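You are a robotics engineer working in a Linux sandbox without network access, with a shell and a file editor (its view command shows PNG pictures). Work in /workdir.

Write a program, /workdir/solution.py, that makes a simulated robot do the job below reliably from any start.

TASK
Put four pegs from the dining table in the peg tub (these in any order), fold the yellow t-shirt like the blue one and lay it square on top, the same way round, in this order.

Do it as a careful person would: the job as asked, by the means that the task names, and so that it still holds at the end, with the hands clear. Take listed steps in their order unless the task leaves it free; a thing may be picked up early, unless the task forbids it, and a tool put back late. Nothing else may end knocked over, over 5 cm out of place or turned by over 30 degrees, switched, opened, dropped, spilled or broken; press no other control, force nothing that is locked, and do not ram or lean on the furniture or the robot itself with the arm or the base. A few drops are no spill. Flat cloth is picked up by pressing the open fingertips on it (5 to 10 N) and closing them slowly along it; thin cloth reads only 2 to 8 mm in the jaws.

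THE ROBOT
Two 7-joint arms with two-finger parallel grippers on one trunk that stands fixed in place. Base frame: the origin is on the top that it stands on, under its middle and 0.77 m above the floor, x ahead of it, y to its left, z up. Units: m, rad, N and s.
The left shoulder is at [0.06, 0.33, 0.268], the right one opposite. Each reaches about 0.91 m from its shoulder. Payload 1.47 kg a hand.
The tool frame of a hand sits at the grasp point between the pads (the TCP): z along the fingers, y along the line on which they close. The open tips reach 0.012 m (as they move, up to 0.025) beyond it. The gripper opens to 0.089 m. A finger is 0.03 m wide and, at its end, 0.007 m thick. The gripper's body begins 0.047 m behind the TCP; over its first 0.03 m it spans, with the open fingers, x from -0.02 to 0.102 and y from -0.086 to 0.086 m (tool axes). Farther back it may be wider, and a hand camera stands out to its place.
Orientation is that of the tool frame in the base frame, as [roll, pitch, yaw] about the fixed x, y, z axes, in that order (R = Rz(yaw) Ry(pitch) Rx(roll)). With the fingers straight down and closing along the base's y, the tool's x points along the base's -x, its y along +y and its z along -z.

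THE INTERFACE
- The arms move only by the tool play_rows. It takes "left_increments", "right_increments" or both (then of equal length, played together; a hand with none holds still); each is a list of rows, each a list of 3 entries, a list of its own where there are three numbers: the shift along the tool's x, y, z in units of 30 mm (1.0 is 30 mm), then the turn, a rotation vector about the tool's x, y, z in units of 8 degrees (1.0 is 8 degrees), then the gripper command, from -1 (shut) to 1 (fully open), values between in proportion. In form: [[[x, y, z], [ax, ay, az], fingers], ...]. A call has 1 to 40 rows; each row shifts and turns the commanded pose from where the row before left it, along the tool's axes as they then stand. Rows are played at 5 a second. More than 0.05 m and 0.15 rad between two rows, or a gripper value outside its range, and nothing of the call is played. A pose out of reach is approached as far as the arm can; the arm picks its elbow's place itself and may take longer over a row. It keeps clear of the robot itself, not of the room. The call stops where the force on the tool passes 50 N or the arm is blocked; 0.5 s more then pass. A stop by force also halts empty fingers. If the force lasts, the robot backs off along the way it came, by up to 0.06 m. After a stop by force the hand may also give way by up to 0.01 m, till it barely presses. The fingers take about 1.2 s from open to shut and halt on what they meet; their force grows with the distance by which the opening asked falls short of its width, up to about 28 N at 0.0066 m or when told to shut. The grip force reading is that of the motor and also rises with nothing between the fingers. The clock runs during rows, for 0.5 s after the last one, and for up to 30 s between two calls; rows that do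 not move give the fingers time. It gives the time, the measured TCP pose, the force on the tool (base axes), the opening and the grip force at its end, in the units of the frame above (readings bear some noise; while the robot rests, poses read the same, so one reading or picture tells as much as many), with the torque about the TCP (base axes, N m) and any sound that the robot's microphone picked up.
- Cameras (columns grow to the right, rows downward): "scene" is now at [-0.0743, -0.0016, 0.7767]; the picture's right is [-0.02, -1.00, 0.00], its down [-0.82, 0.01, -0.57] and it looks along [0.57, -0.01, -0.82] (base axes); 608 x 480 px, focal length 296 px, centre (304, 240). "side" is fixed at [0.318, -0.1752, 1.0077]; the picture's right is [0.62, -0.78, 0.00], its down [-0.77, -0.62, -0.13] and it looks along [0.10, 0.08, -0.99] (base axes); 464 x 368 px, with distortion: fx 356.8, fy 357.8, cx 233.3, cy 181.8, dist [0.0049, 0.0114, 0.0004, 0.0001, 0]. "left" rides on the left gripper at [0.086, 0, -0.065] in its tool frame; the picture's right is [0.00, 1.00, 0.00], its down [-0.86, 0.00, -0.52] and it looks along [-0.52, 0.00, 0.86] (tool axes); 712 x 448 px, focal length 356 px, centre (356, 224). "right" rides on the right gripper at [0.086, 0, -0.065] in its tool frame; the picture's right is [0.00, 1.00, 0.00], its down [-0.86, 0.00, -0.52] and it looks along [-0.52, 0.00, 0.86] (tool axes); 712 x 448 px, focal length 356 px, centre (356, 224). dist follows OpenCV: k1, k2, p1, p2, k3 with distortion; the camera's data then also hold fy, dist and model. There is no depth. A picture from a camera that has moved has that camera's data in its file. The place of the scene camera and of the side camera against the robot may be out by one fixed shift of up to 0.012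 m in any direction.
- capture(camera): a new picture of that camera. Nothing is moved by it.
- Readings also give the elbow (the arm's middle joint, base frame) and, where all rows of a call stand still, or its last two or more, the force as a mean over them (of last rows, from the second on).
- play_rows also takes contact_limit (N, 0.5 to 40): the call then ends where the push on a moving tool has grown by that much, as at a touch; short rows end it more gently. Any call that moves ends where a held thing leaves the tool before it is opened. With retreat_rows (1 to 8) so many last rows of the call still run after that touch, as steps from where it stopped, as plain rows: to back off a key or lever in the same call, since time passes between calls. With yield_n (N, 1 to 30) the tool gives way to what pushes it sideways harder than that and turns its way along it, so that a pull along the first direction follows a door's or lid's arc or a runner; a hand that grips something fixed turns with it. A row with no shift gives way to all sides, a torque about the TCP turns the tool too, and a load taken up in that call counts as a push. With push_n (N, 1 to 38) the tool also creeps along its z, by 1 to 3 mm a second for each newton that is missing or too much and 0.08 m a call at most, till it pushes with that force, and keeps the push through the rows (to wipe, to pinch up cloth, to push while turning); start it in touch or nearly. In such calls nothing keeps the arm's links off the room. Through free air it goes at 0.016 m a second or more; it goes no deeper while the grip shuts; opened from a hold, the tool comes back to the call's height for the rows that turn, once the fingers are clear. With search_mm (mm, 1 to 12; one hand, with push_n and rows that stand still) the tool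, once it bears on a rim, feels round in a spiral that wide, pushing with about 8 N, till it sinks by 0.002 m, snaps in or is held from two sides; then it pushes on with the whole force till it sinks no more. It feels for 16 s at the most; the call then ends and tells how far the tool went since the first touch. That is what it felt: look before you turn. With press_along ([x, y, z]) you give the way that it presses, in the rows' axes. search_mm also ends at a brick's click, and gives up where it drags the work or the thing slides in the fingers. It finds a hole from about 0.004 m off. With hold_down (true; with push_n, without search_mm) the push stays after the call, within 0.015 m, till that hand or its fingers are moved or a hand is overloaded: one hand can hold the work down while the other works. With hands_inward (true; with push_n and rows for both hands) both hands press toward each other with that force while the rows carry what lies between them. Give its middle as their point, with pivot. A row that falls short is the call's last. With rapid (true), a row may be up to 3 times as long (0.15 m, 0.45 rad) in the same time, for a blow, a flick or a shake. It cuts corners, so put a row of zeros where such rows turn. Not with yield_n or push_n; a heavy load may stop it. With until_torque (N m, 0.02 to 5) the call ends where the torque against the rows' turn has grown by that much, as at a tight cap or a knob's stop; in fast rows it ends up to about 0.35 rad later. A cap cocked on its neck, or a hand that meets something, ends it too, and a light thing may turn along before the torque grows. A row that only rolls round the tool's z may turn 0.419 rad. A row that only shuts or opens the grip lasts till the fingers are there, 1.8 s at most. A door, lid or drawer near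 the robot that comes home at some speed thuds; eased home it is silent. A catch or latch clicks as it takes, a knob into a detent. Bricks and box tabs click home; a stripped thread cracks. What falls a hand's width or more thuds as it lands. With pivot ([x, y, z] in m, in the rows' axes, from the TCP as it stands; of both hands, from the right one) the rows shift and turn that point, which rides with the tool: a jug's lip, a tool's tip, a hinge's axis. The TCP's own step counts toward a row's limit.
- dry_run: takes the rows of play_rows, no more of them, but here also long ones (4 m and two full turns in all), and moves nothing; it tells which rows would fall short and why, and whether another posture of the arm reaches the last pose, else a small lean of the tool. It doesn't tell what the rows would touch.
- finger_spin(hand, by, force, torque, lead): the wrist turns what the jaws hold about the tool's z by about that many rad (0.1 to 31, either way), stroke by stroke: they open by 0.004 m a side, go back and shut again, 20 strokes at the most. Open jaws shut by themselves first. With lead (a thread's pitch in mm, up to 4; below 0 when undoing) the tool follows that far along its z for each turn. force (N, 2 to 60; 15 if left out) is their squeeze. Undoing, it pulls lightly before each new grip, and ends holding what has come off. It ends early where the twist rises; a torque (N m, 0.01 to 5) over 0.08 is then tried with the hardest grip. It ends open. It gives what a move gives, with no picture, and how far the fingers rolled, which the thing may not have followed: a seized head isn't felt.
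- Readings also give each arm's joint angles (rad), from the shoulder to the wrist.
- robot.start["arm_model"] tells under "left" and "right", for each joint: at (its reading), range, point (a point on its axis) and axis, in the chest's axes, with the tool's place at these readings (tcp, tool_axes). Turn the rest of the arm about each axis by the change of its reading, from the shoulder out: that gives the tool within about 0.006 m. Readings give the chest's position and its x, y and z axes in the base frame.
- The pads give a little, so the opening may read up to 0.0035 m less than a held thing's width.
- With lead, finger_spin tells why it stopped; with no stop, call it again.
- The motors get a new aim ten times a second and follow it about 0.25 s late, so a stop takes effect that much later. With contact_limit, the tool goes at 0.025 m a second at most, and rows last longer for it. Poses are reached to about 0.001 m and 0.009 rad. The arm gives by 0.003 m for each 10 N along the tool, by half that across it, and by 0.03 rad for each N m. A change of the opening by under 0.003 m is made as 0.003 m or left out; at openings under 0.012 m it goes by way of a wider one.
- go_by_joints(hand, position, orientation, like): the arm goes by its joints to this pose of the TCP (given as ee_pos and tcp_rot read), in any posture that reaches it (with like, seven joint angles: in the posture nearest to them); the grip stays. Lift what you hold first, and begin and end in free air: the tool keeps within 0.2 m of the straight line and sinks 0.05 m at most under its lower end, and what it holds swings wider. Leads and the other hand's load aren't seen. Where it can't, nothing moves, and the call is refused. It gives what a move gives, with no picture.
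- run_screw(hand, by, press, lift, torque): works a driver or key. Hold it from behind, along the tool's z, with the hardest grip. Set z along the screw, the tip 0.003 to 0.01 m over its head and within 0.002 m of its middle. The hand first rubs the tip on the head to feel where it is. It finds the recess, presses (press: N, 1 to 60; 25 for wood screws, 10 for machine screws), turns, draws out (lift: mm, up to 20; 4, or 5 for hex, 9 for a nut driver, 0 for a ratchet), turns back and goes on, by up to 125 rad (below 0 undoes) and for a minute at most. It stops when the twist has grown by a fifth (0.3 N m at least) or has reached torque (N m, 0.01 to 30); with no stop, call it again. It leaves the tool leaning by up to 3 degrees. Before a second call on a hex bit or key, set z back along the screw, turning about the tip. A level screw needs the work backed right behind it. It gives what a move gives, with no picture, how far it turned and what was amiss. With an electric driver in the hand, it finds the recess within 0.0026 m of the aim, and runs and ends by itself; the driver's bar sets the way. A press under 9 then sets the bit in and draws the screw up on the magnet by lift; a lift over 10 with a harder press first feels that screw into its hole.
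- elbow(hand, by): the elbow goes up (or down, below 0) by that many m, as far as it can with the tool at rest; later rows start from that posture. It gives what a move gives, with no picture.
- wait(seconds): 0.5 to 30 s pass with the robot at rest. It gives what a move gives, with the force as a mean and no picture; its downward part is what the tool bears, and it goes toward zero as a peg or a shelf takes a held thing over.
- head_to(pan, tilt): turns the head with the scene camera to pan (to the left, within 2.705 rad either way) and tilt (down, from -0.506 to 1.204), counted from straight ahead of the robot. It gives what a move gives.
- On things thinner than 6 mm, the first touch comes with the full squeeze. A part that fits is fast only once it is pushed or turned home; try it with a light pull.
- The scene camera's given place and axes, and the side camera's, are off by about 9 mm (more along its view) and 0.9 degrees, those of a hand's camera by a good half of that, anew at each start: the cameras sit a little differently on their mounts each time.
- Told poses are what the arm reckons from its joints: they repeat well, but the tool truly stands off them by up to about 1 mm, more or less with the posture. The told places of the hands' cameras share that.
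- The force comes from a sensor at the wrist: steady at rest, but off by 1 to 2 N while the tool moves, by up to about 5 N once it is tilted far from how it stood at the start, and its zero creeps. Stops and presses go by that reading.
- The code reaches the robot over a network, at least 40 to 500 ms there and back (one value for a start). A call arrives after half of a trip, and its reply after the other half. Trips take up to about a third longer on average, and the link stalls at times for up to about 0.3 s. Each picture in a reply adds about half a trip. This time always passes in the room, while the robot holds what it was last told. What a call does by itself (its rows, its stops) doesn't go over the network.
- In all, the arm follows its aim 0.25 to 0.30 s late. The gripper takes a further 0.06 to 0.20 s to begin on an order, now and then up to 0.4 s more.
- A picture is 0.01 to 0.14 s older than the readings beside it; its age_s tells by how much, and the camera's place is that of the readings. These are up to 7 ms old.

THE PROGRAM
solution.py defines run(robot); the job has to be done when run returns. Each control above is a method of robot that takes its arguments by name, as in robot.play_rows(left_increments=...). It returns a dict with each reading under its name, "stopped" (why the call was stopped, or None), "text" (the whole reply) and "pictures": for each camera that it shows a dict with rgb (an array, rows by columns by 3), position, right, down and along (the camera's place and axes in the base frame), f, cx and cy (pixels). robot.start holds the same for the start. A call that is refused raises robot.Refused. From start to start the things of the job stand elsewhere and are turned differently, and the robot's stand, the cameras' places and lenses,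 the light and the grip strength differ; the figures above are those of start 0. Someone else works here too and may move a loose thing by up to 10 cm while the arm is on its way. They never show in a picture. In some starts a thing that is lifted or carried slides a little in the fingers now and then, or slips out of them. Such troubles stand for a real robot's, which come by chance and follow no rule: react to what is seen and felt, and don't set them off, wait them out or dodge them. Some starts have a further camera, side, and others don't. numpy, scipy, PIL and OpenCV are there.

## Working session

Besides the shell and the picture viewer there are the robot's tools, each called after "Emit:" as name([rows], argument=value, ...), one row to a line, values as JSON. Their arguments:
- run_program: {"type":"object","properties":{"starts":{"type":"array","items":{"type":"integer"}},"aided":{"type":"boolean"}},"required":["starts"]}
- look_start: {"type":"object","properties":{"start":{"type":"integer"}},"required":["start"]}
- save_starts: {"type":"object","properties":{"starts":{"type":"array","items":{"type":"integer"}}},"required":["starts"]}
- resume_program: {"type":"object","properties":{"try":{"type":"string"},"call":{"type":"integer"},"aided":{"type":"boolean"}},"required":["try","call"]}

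Start 0 reads:
clock: 0.0
left_ee_pos: [0.5123, -0.0066, 0.2534]
left_tcp_rot: [3.141, 0.0, -3.14]
left_wrist_force: [0.0, 0.0, 0.0]
left_torque: [0.0, 0.0, 0.0]
left_finger_gap: 0.0887
left_grip_force: 0.1
left_joint angles: [0.344, 0.323, 0.353, 1.576, -0.115, 1.264, -2.426]
left_elbow: [0.1851, 0.266, 0.5299]
right_ee_pos: [0.4571, -0.4487, 0.2402]
right_tcp_rot: [-3.142, -0.001, 3.141]
right_wrist_force: [0.0, 0.0, 0.0]
right_torque: [0.0, 0.0, 0.0]
right_finger_gap: 0.0887
right_grip_force: 0.0
right_joint angles: [-1.264, -0.312, 0.887, 2.203, 0.264, 1.155, 2.632]
right_elbow: [0.081, -0.2621, 0.5571]
chest position: [-0.0, -0.0002, 0.268]
chest axes: [[1.0, 0.0004, 0.0], [-0.0004, 1.0, 0.0], [0.0, 0.0, 1.0]]
head pan, tilt: [-0.017, 0.967]
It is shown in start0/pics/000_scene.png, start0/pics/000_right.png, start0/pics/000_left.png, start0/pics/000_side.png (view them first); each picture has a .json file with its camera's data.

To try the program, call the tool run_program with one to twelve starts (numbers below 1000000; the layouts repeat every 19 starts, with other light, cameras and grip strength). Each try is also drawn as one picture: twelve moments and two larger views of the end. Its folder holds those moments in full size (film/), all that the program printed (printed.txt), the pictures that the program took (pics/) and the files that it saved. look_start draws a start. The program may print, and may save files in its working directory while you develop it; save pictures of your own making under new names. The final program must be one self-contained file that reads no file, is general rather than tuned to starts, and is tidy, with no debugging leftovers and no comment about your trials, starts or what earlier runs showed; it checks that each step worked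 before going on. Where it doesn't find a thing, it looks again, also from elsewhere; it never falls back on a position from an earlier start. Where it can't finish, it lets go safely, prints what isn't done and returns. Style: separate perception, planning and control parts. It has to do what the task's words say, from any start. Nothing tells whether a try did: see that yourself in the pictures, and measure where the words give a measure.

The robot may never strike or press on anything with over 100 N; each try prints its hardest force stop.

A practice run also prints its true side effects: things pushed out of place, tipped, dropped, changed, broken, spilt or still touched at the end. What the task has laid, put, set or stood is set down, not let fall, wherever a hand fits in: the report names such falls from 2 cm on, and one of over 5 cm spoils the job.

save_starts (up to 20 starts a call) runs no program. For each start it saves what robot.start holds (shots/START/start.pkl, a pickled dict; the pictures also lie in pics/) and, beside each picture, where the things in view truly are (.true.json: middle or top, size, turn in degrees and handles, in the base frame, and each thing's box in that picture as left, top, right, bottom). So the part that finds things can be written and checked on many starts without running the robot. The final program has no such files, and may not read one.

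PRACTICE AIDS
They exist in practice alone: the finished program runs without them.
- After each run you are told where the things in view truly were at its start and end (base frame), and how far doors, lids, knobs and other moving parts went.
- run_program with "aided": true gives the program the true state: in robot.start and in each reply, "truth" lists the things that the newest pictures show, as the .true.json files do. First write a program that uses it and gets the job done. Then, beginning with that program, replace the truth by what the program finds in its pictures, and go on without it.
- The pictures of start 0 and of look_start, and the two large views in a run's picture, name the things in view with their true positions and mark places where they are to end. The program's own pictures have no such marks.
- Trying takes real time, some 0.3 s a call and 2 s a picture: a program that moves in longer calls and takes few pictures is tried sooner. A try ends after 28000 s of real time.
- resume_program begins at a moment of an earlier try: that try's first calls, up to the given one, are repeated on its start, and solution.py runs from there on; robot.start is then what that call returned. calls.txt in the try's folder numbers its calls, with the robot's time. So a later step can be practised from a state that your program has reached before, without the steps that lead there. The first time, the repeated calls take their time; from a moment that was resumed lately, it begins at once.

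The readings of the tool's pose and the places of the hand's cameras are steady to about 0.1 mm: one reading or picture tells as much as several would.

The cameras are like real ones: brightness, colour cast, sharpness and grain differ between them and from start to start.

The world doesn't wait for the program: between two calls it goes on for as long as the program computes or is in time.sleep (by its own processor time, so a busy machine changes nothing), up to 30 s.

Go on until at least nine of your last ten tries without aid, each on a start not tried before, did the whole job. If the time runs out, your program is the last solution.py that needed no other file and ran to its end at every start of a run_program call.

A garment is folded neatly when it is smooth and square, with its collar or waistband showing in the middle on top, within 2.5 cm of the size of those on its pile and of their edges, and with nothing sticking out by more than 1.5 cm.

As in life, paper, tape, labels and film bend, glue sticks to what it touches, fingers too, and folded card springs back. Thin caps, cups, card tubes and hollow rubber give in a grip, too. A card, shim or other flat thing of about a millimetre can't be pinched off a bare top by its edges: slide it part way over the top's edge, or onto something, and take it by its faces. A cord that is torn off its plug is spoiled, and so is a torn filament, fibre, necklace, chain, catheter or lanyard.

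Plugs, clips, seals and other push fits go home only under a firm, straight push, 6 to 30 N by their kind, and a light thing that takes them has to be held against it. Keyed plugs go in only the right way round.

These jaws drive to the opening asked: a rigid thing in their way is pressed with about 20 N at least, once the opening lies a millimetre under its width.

```bash
cd /workdir; ls -laR . | head -60; nproc; free -g; python3 -V; python3 -c "import numpy, scipy, cv2, PIL; print(numpy.__version__, scipy.__version__, cv2.__version__, PIL.__version__)"; pip list 2>/dev/null
```

```text
.:
total 16
drwxr-xr-x  4 agent agent 4096 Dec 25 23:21 .
drwxr-xr-x 22 root  root  4096 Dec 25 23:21 ..
drwxr-xr-x  2 agent agent 4096 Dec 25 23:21 pics
drwxr-xr-x  3 agent agent 4096 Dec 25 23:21 start0

./pics:
total 8
drwxr-xr-x 2 agent agent 4096 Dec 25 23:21 .
drwxr-xr-x 4 agent agent 4096 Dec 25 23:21 ..

./start0:
total 12
drwxr-xr-x 3 agent agent 4096 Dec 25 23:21 .
drwxr-xr-x 4 agent agent 4096 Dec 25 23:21 ..
drwxr-xr-x 2 agent agent 4096 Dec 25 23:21 pics

./start0/pics:
total 1448
drwxr-xr-x 2 agent agent   4096 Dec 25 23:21 .
drwxr-xr-x 3 agent agent   4096 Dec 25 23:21 ..
-rw-r--r-- 1 agent agent    194 Jan  1  1970 000_left.json
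-rw-r--r-- 1 agent agent 417451 Jan  1  1970 000_left.png
-rw-r--r-- 1 agent agent    193 Jan  1  1970 000_right.json
-rw-r--r-- 1 agent agent 372324 Jan  1  1970 000_right.png
-rw-r--r-- 1 agent agent    201 Jan  1  1970 000_scene.json
-rw-r--r-- 1 agent agent 394050 Jan  1  1970 000_scene.png
-rw-r--r-- 1 agent agent    273 Jan  1  1970 000_side.json
-rw-r--r-- 1 agent agent 267796 Jan  1  1970 000_side.png
2
               total        used        free      shared  buff/cache   available
Mem:               3           0           3           0           0           3
Swap:              0           0           0
Python 3.13.15
2.3.5 1.16.1 4.12.0 12.3.0
```

View /workdir/start0/pics/000_scene.png

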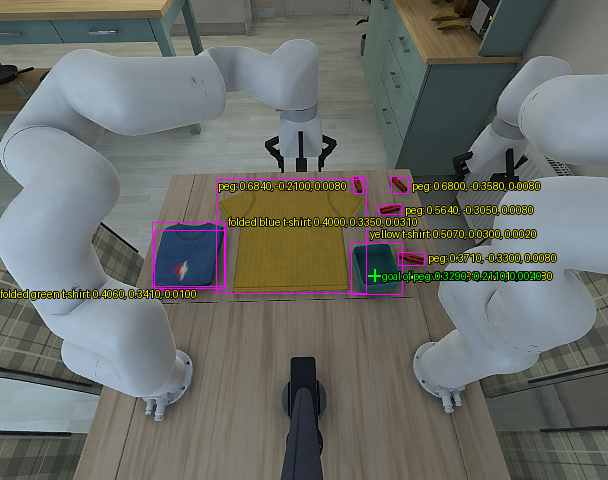

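View /workdir/start0/pics/000_side.png

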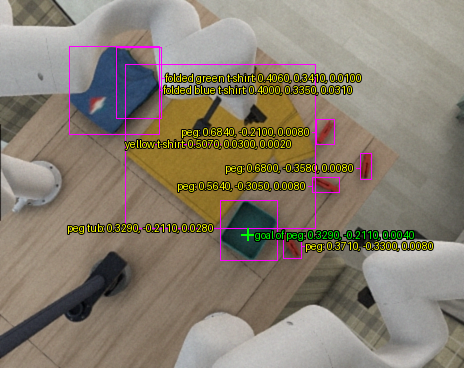

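View /workdir/start0/pics/000_left.png

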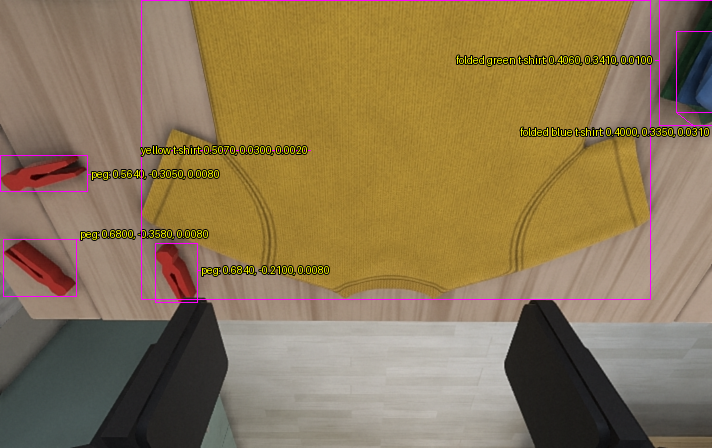

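View /workdir/start0/pics/000_right.png

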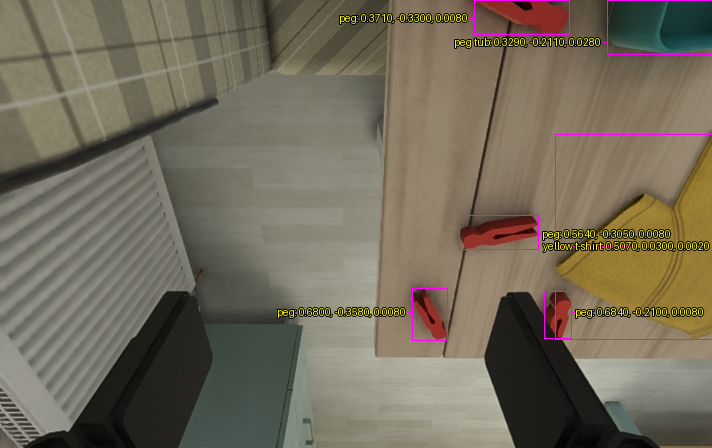

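Emit:
save_starts(starts=[0,1,2,3,4,5,6,7,8,9,10,11,12,13,14,15,16,17,18])

```text
shots/0: start.pkl, pics/000_scene.true.json, pics/000_right.true.json, pics/000_left.true.json, pics/000_side.true.json
shots/1: start.pkl, pics/000_scene.true.json, pics/000_right.true.json, pics/000_left.true.json, pics/000_side.true.json
shots/2: start.pkl, pics/000_scene.true.json, pics/000_right.true.json, pics/000_left.true.json, pics/000_side.true.json
shots/3: start.pkl, pics/000_scene.true.json, pics/000_right.true.json, pics/000_left.true.json, pics/000_side.true.json
shots/4: start.pkl, pics/000_scene.true.json, pics/000_right.true.json, pics/000_left.true.json, pics/000_side.true.json
shots/5: start.pkl, pics/000_scene.true.json, pics/000_right.true.json, pics/000_left.true.json, pics/000_side.true.json
shots/6: start.pkl, pics/000_scene.true.json, pics/000_right.true.json, pics/000_left.true.json, pics/000_side.true.json
shots/7: start.pkl, pics/000_scene.true.json, pics/000_right.true.json, pics/000_left.true.json, pics/000_side.true.json
shots/8: start.pkl, pics/000_scene.true.json, pics/000_right.true.json, pics/000_left.true.json, pics/000_side.true.json
shots/9: start.pkl, pics/000_scene.true.json, pics/000_right.true.json, pics/000_left.true.json, pics/000_side.true.json
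shots/10: start.pkl, pics/000_scene.true.json, pics/000_right.true.json, pics/000_left.true.json, pics/000_side.true.json
shots/11: start.pkl, pics/000_scene.true.json, pics/000_right.true.json, pics/000_left.true.json, pics/000_side.true.json
shots/12: start.pkl, pics/000_scene.true.json, pics/000_right.true.json, pics/000_left.true.json, pics/000_side.true.json
shots/13: start.pkl, pics/000_scene.true.json, pics/000_right.true.json, pics/000_left.true.json, pics/000_side.true.json
shots/14: start.pkl, pics/000_scene.true.json, pics/000_right.true.json, pics/000_left.true.json, pics/000_side.true.json
shots/15: start.pkl, pics/000_scene.true.json, pics/000_right.true.json, pics/000_left.true.json, pics/000_side.true.json
shots/16: start.pkl, pics/000_scene.true.json, pics/000_right.true.json, pics/000_left.true.json, pics/000_side.true.json
shots/17: start.pkl, pics/000_scene.true.json, pics/000_right.true.json, pics/000_left.true.json, pics/000_side.true.json
shots/18: start.pkl, pics/000_scene.true.json, pics/000_right.true.json, pics/000_left.true.json, pics/000_side.true.json
```

```bash
cd /workdir; for f in start0/pics/*.json; do echo $f; cat $f; echo; done
```

```text
start0/pics/000_left.json
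{"position": [0.4254, -0.0061, 0.3178], "right": [-0.0, 1.0, 0.0013], "down": [0.8556, -0.0007, 0.5176], "along": [0.5177, 0.0012, -0.8556], "f": 355.9, "cx": 356.0, "cy": 224.0, "age_s": 0.046}
start0/pics/000_right.json
{"position": [0.3709, -0.4485, 0.3046], "right": [0.0, 1.0, 0.0008], "down": [0.8556, -0.0004, 0.5177], "along": [0.5177, 0.0007, -0.8556], "f": 355.9, "cx": 356.0, "cy": 224.0, "age_s": 0.026}
start0/pics/000_scene.json
{"position": [-0.0743, -0.0016, 0.7767], "right": [-0.0171, -0.9999, 0.0], "down": [-0.8234, 0.0141, -0.5674], "along": [0.5673, -0.0097, -0.8235], "f": 295.7, "cx": 304.0, "cy": 240.0, "age_s": 0.046}
start0/pics/000_side.json
{"position": [0.318, -0.1752, 1.0077], "right": [0.625, -0.7806, 0.0], "down": [-0.774, -0.6197, -0.1299], "along": [0.1014, 0.0812, -0.9915], "f": 356.8, "cx": 233.3, "cy": 181.8, "fy": 357.8, "dist": [0.0049, 0.0114, 0.0004, 0.0001, 0], "model": "radial", "age_s": 0.039}
```

```bash
cd /workdir; cat shots/0/pics/000_scene.true.json; echo; python3 -c "
import pickle
d=pickle.load(open('shots/0/start.pkl','rb'))
for k,v in d.items():
    if k=='pictures':
        for c,p in v.items(): print(c,{a:(b if a!='rgb' else b.shape) for a,b in p.items()})
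    else: print(k,':',v)
"; ls shots/0/pics
```

```text
{"time_s": 0.0, "things": [{"name": "peg", "centre": [0.68, -0.358, 0.008], "size": [0.072, 0.02, 0.016], "yaw": 27.0, "tilt": 0, "foot_top_z": [0.0, 0.016], "box": [391, 176, 408, 193]}, {"name": "line tub", "top": [0.329, -0.211, 0.004], "size": [0.104, 0.124], "yaw": 96.0}, {"name": "peg", "centre": [0.564, -0.305, 0.008], "size": [0.072, 0.02, 0.016], "yaw": -77.0, "tilt": 0, "foot_top_z": [0.0, 0.016], "box": [379, 204, 401, 214]}, {"name": "peg", "centre": [0.684, -0.21, 0.008], "size": [0.072, 0.02, 0.016], "yaw": -173.0, "tilt": 0, "foot_top_z": [0.0, 0.016], "box": [353, 176, 363, 193]}, {"name": "peg", "centre": [0.371, -0.33, 0.008], "size": [0.072, 0.02, 0.016], "yaw": 70.0, "tilt": 0, "foot_top_z": [0.0, 0.016], "box": [398, 252, 424, 265]}, {"name": "yellow t-shirt", "centre": [0.507, 0.03, 0.002], "corners": [[0.275, 0.197, 0.002], [0.276, -0.136, 0.002], [0.622, -0.222, 0.003], [0.622, 0.283, 0.003]], "top_z": 0.008, "own_corners": [[0.276, -0.136, 0.002], [0.275, 0.197, 0.002], [0.622, 0.283, 0.003], [0.622, -0.222, 0.003]], "lies_open": 1.0, "neck": [0.71, 0.03, 0.002], "box": [216, 179, 366, 293]}, {"name": "peg tub", "centre": [0.329, -0.211, 0.028], "size": [0.11, 0.13, 0.055], "yaw": 96.0, "tilt": 0, "foot_top_z": [0.0, 0.055], "box": [351, 243, 402, 294]}, {"name": "folded blue t-shirt", "centre": [0.4, 0.335, 0.031], "size": [0.189, 0.229, 0.021], "yaw": -89.0, "tilt": 0, "foot_top_z": [0.021, 0.042], "box": [152, 222, 224, 286]}, {"name": "folded green t-shirt", "centre": [0.406, 0.341, 0.01], "size": [0.189, 0.229, 0.021], "yaw": -92.0, "tilt": 0, "foot_top_z": [0.0, 0.021], "box": [154, 230, 225, 288]}]}
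stopped : None
text : clock: 0.0
left_ee_pos: [0.5123, -0.0066, 0.2534]
left_tcp_rot: [3.141, 0.0, -3.14]
left_wrist_force: [0.0, 0.0, 0.0]
left_torque: [0.0, 0.0, 0.0]
left_finger_gap: 0.0887
left_grip_force: 0.1
left_joint angles: [0.344, 0.323, 0.353, 1.576, -0.115, 1.264, -2.426]
left_elbow: [0.1851, 0.266, 0.5299]
right_ee_pos: [0.4571, -0.4487, 0.2402]
right_tcp_rot: [-3.142, -0.001, 3.141]
right_wrist_force: [0.0, 0.0, 0.0]
right_torque: [0.0, 0.0, 0.0]
right_finger_gap: 0.0887
right_grip_force: 0.0
right_joint angles: [-1.264, -0.312, 0.887, 2.203, 0.264, 1.155, 2.632]
right_elbow: [0.081, -0.2621, 0.5571]
chest position: [-0.0, -0.0002, 0.268]
chest axes: [[1.0, 0.0004, 0.0], [-0.0004, 1.0, 0.0], [0.0, 0.0, 1.0]]
head pan, tilt: [-0.017, 0.967]
clock : 0.0
left_ee_pos : [0.5123, -0.0066, 0.2534]
left_tcp_rot : [3.141, 0.0, -3.14]
left_wrist_force : [0.0, 0.0, 0.0]
left_torque : [0.0, 0.0, 0.0]
left_finger_gap : 0.0887
left_grip_force : 0.1
left_joint angles : [0.344, 0.323, 0.353, 1.576, -0.115, 1.264, -2.426]
left_elbow : [0.1851, 0.266, 0.5299]
right_ee_pos : [0.4571, -0.4487, 0.2402]
right_tcp_rot : [-3.142, -0.001, 3.141]
right_wrist_force : [0.0, 0.0, 0.0]
right_torque : [0.0, 0.0, 0.0]
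right_finger_gap : 0.0887
right_grip_force : 0.0
right_joint angles : [-1.264, -0.312, 0.887, 2.203, 0.264, 1.155, 2.632]
right_elbow : [0.081, -0.2621, 0.5571]
chest position : [-0.0, -0.0002, 0.268]
chest axes : [[1.0, 0.0004, 0.0], [-0.0004, 1.0, 0.0], [0.0, 0.0, 1.0]]
head pan, tilt : [-0.017, 0.967]
scene {'position': array([-0.0743, -0.0016,  0.7767]), 'right': array([-0.0171, -0.9999,  0.    ]), 'down': array([-0.8234,  0.0141, -0.5674]), 'along': array([ 0.5673, -0.0097, -0.8235]), 'f': 295.7, 'cx': 304.0, 'cy': 240.0, 'age_s': 0.046, 'rgb': (480, 608, 3)}
right {'position': array([ 0.3709, -0.4485,  0.3046]), 'right': array([0.e+00, 1.e+00, 8.e-04]), 'down': array([ 8.556e-01, -4.000e-04,  5.177e-01]), 'along': array([ 5.177e-01,  7.000e-04, -8.556e-01]), 'f': 355.9, 'cx': 356.0, 'cy': 224.0, 'age_s': 0.026, 'rgb': (448, 712, 3)}
left {'position': array([ 0.4254, -0.0061,  0.3178]), 'right': array([-0.    ,  1.    ,  0.0013]), 'down': array([ 8.556e-01, -7.000e-04,  5.176e-01]), 'along': array([ 0.5177,  0.0012, -0.8556]), 'f': 355.9, 'cx': 356.0, 'cy': 224.0, 'age_s': 0.046, 'rgb': (448, 712, 3)}
side {'position': array([ 0.318 , -0.1752,  1.0077]), 'right': array([ 0.625 , -0.7806,  0.    ]), 'down': array([-0.774 , -0.6197, -0.1299]), 'along': array([ 0.1014,  0.0812, -0.9915]), 'f': 356.8, 'cx': 233.3, 'cy': 181.8, 'fy': 357.8, 'dist': array([0.0049, 0.0114, 0.0004, 0.0001, 0.    ]), 'model': 'radial', 'age_s': 0.039, 'rgb': (368, 464, 3)}
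arm_model : {'left': {'at': [0.344, 0.32254, 0.35343, 1.57586, -0.11537, 1.26397, -2.42548], 'range': [[-3.05433, 3.05433], [-2.02458, 2.05949], [-3.05433, 3.05433], [-0.05236, 3.15905], [-3.05433, 3.05433], [-1.65806, 3.10669], [-3.05433, 3.05433]], 'point': [[0.06, 0.33, 0.0], [0.06, 0.33, 0.0], [0.1474, 0.2987, 0.2779], [0.1853, 0.2658, 0.2623], [0.4551, 0.0431, 0.2321], [0.4551, 0.0431, 0.2321], [0.5125, -0.0067, 0.1351]], 'axis': [[0.0, 0.0, -1.0], [0.3373, 0.9414, 0.0], [-0.2985, 0.1069, -0.9484], [0.6254, 0.7725, -0.1097], [-0.7194, 0.6253, 0.3023], [0.656, 0.7547, 0.0], [0.0002, -0.0001, 1.0]], 'slides': [False, False, False, False, False, False, False], 'tcp': [0.5124, -0.0067, -0.0147], 'tool_axes': [[-1.0, -0.0005, 0.0002], [-0.0005, 1.0, 0.0001], [-0.0002, 0.0001, -1.0]]}, 'right': {'at': [-1.26379, -0.31329, 0.88733, 2.20191, 0.26389, 1.15471, 2.63143], 'range': [[-3.05433, 3.05433], [-2.02458, 2.05949], [-3.05433, 3.05433], [-0.05236, 3.15905], [-3.05433, 3.05433], [-1.65806, 3.10669], [-3.05433, 3.05433]], 'point': [[0.06, -0.33, 0.0], [0.06, -0.33, 0.0], [0.0327, -0.2439, 0.2788], [0.081, -0.2617, 0.289], [0.3907, -0.4117, 0.219], [0.3907, -0.4117, 0.219], [0.4571, -0.4488, 0.122]], 'axis': [[0.0, 0.0, 1.0], [0.9532, 0.3023, 0.0], [-0.0931, 0.2938, 0.9513], [0.379, 0.894, -0.239], [0.7983, -0.4465, -0.4042], [0.4879, 0.8729, -0.0005], [-0.0002, -0.0004, -1.0]], 'slides': [False, False, False, False, False, False, False], 'tcp': [0.457, -0.4489, -0.0278], 'tool_axes': [[-1.0, -0.0004, 0.0002], [-0.0004, 1.0, -0.0004], [-0.0002, -0.0004, -1.0]]}}
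000_left.json
000_left.png
000_left.true.json
000_right.json
000_right.png
000_right.true.json
000_scene.json
000_scene.png
000_scene.true.json
000_side.json
000_side.png
000_side.true.json
```

```bash
cd /workdir; mkdir -p work; cat > work/mont.py <<'E'
import cv2, numpy as np, sys
def mont(files, cols, out, crop=None, scale=1.0, labels=None):
    ims=[]
    for i,f in enumerate(files):
        im=cv2.imread(f) if isinstance(f,str) else f
        if crop: im=im[crop[1]:crop[3],crop[0]:crop[2]]
        if scale!=1: im=cv2.resize(im,None,fx=scale,fy=scale,interpolation=cv2.INTER_CUBIC if scale>1 else cv2.INTER_AREA)
        im=im.copy()
        if labels: cv2.putText(im,str(labels[i]),(5,20),0,0.6,(0,255,255),2)
        ims.append(im)
    h=max(i.shape[0] for i in ims); w=max(i.shape[1] for i in ims)
    rows=(len(ims)+cols-1)//cols
    M=np.zeros((h*rows,w*cols,3),np.uint8)
    for i,im in enumerate(ims):
        r,c=divmod(i,cols); M[r*h:r*h+im.shape[0],c*w:c*w+im.shape[1]]=im
    cv2.imwrite(out,M)
E
python3 -c "
import sys; sys.path.insert(0,'work')
from mont import mont
mont([f'shots/{i}/pics/000_scene.png' for i in range(0,9)],3,'work/m1.png',labels=list(range(0,9)))
mont([f'shots/{i}/pics/000_scene.png' for i in range(9,19)],4,'work/m2.png',labels=list(range(9,19)),scale=0.8)
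"
```

```text
(no output)
```

View /workdir/work/m1.png

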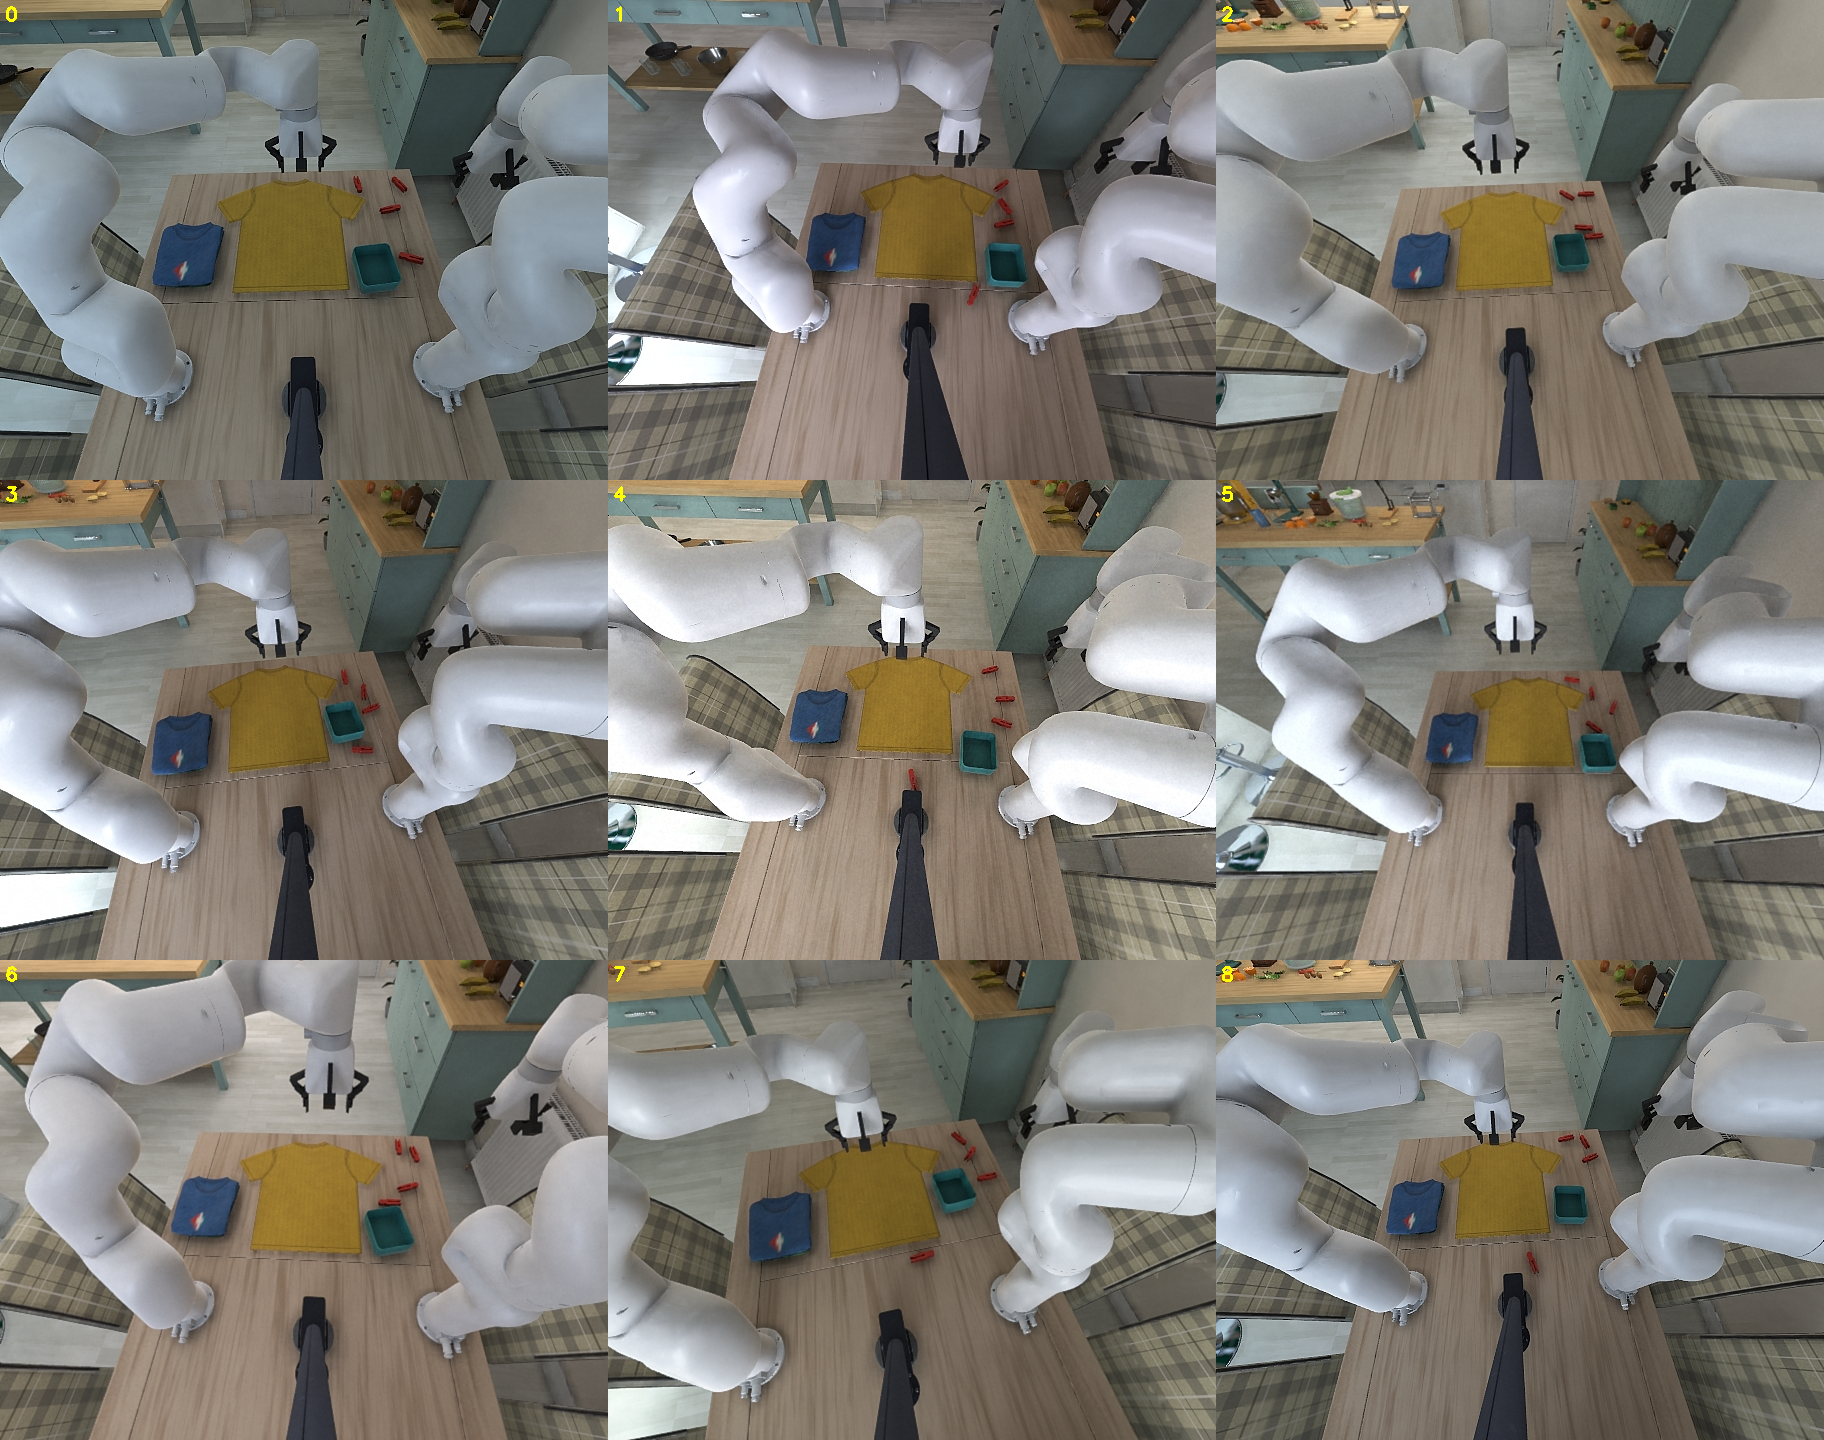

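View /workdir/work/m2.png

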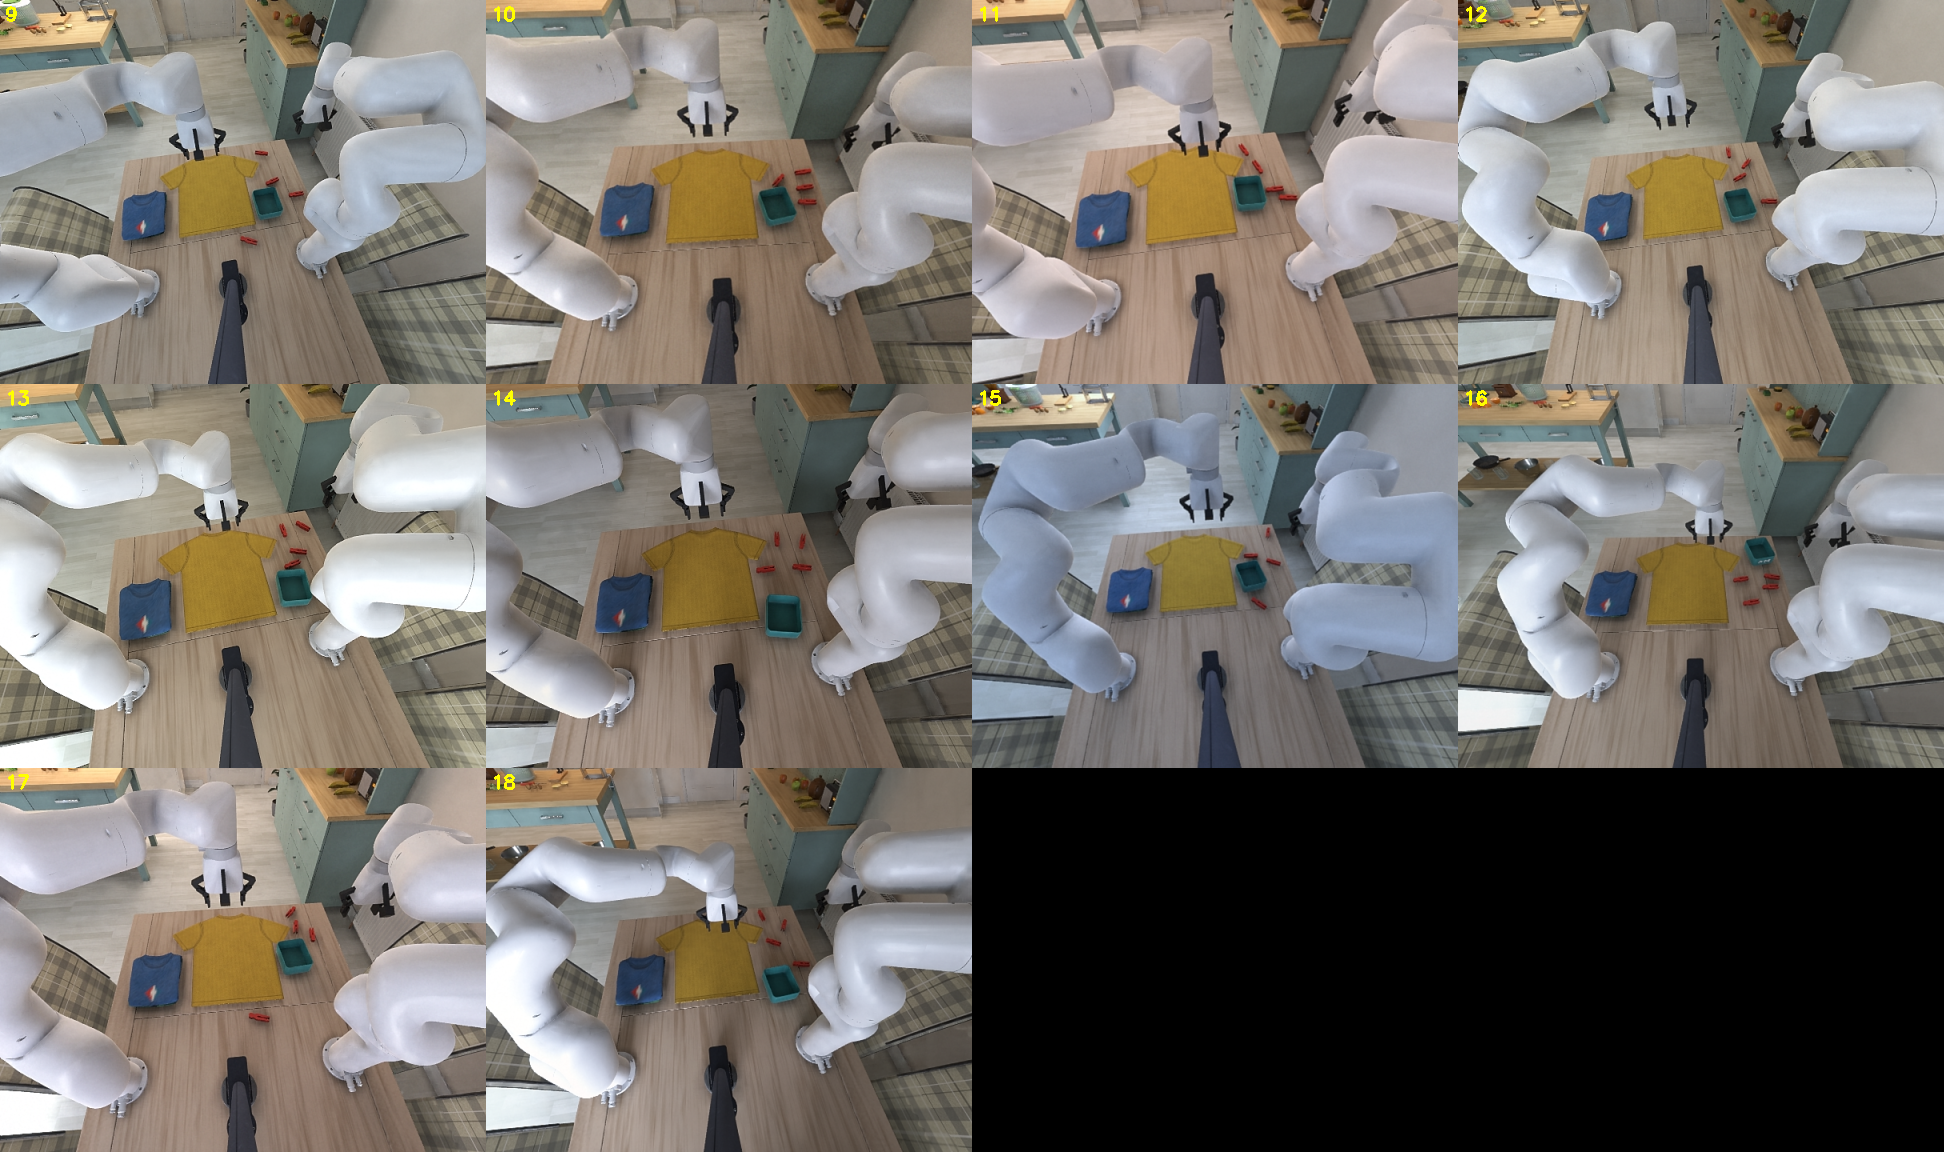

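```bash
cd /workdir; python3 -c "
import json,pickle,glob,numpy as np
for s in range(19):
    th={}
    for f in glob.glob(f'shots/{s}/pics/*.true.json'):
        for t in json.load(open(f))['things']:
            t.pop('box',None)
            th[(t['name'],tuple(t.get('centre',t.get('top'))))]=t
    d=pickle.load(open(f'shots/{s}/start.pkl','rb'))
    print('==',s,d['left_ee_pos'],d['right_ee_pos'],[k for k in ('scene','side') if k in d],d['chest position'], d['scene']['position'], d['scene']['f'],d['left']['f'])
    for k,t in sorted(th.items()):
        if t['name']=='yellow t-shirt': 
            c=np.array(t['own_corners']); u=(c[2]+c[3]-c[0]-c[1])
            print('  shirt',t['centre'],'yaw',round(np.degrees(np.arctan2(u[1],u[0])),1),'hemw',np.linalg.norm(c[0]-c[1]).round(3),'span',np.linalg.norm(c[2]-c[3]).round(3),'len',np.linalg.norm(np.array(t['neck'])-(c[0]+c[1])/2).round(3),'neck',t['neck'],t['top_z'])
        elif t['name']=='peg': print('  peg',t['centre'][:2],t['yaw'],end=';')
        elif t['name']=='line tub': pass
        else: print('  ',t['name'],t.get('centre',t.get('top')),t.get('size'),t.get('yaw'),t.get('foot_top_z'))
"
```

```text
Traceback (most recent call last):
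  File "<string>", line 10, in <module>
    print('==',s,d['left_ee_pos'],d['right_ee_pos'],[k for k in ('scene','side') if k in d],d['chest position'], d['scene']['position'], d['scene']['f'],d['left']['f'])
                                                                                                                 ~^^^^^^^^^
KeyError: 'scene'
```

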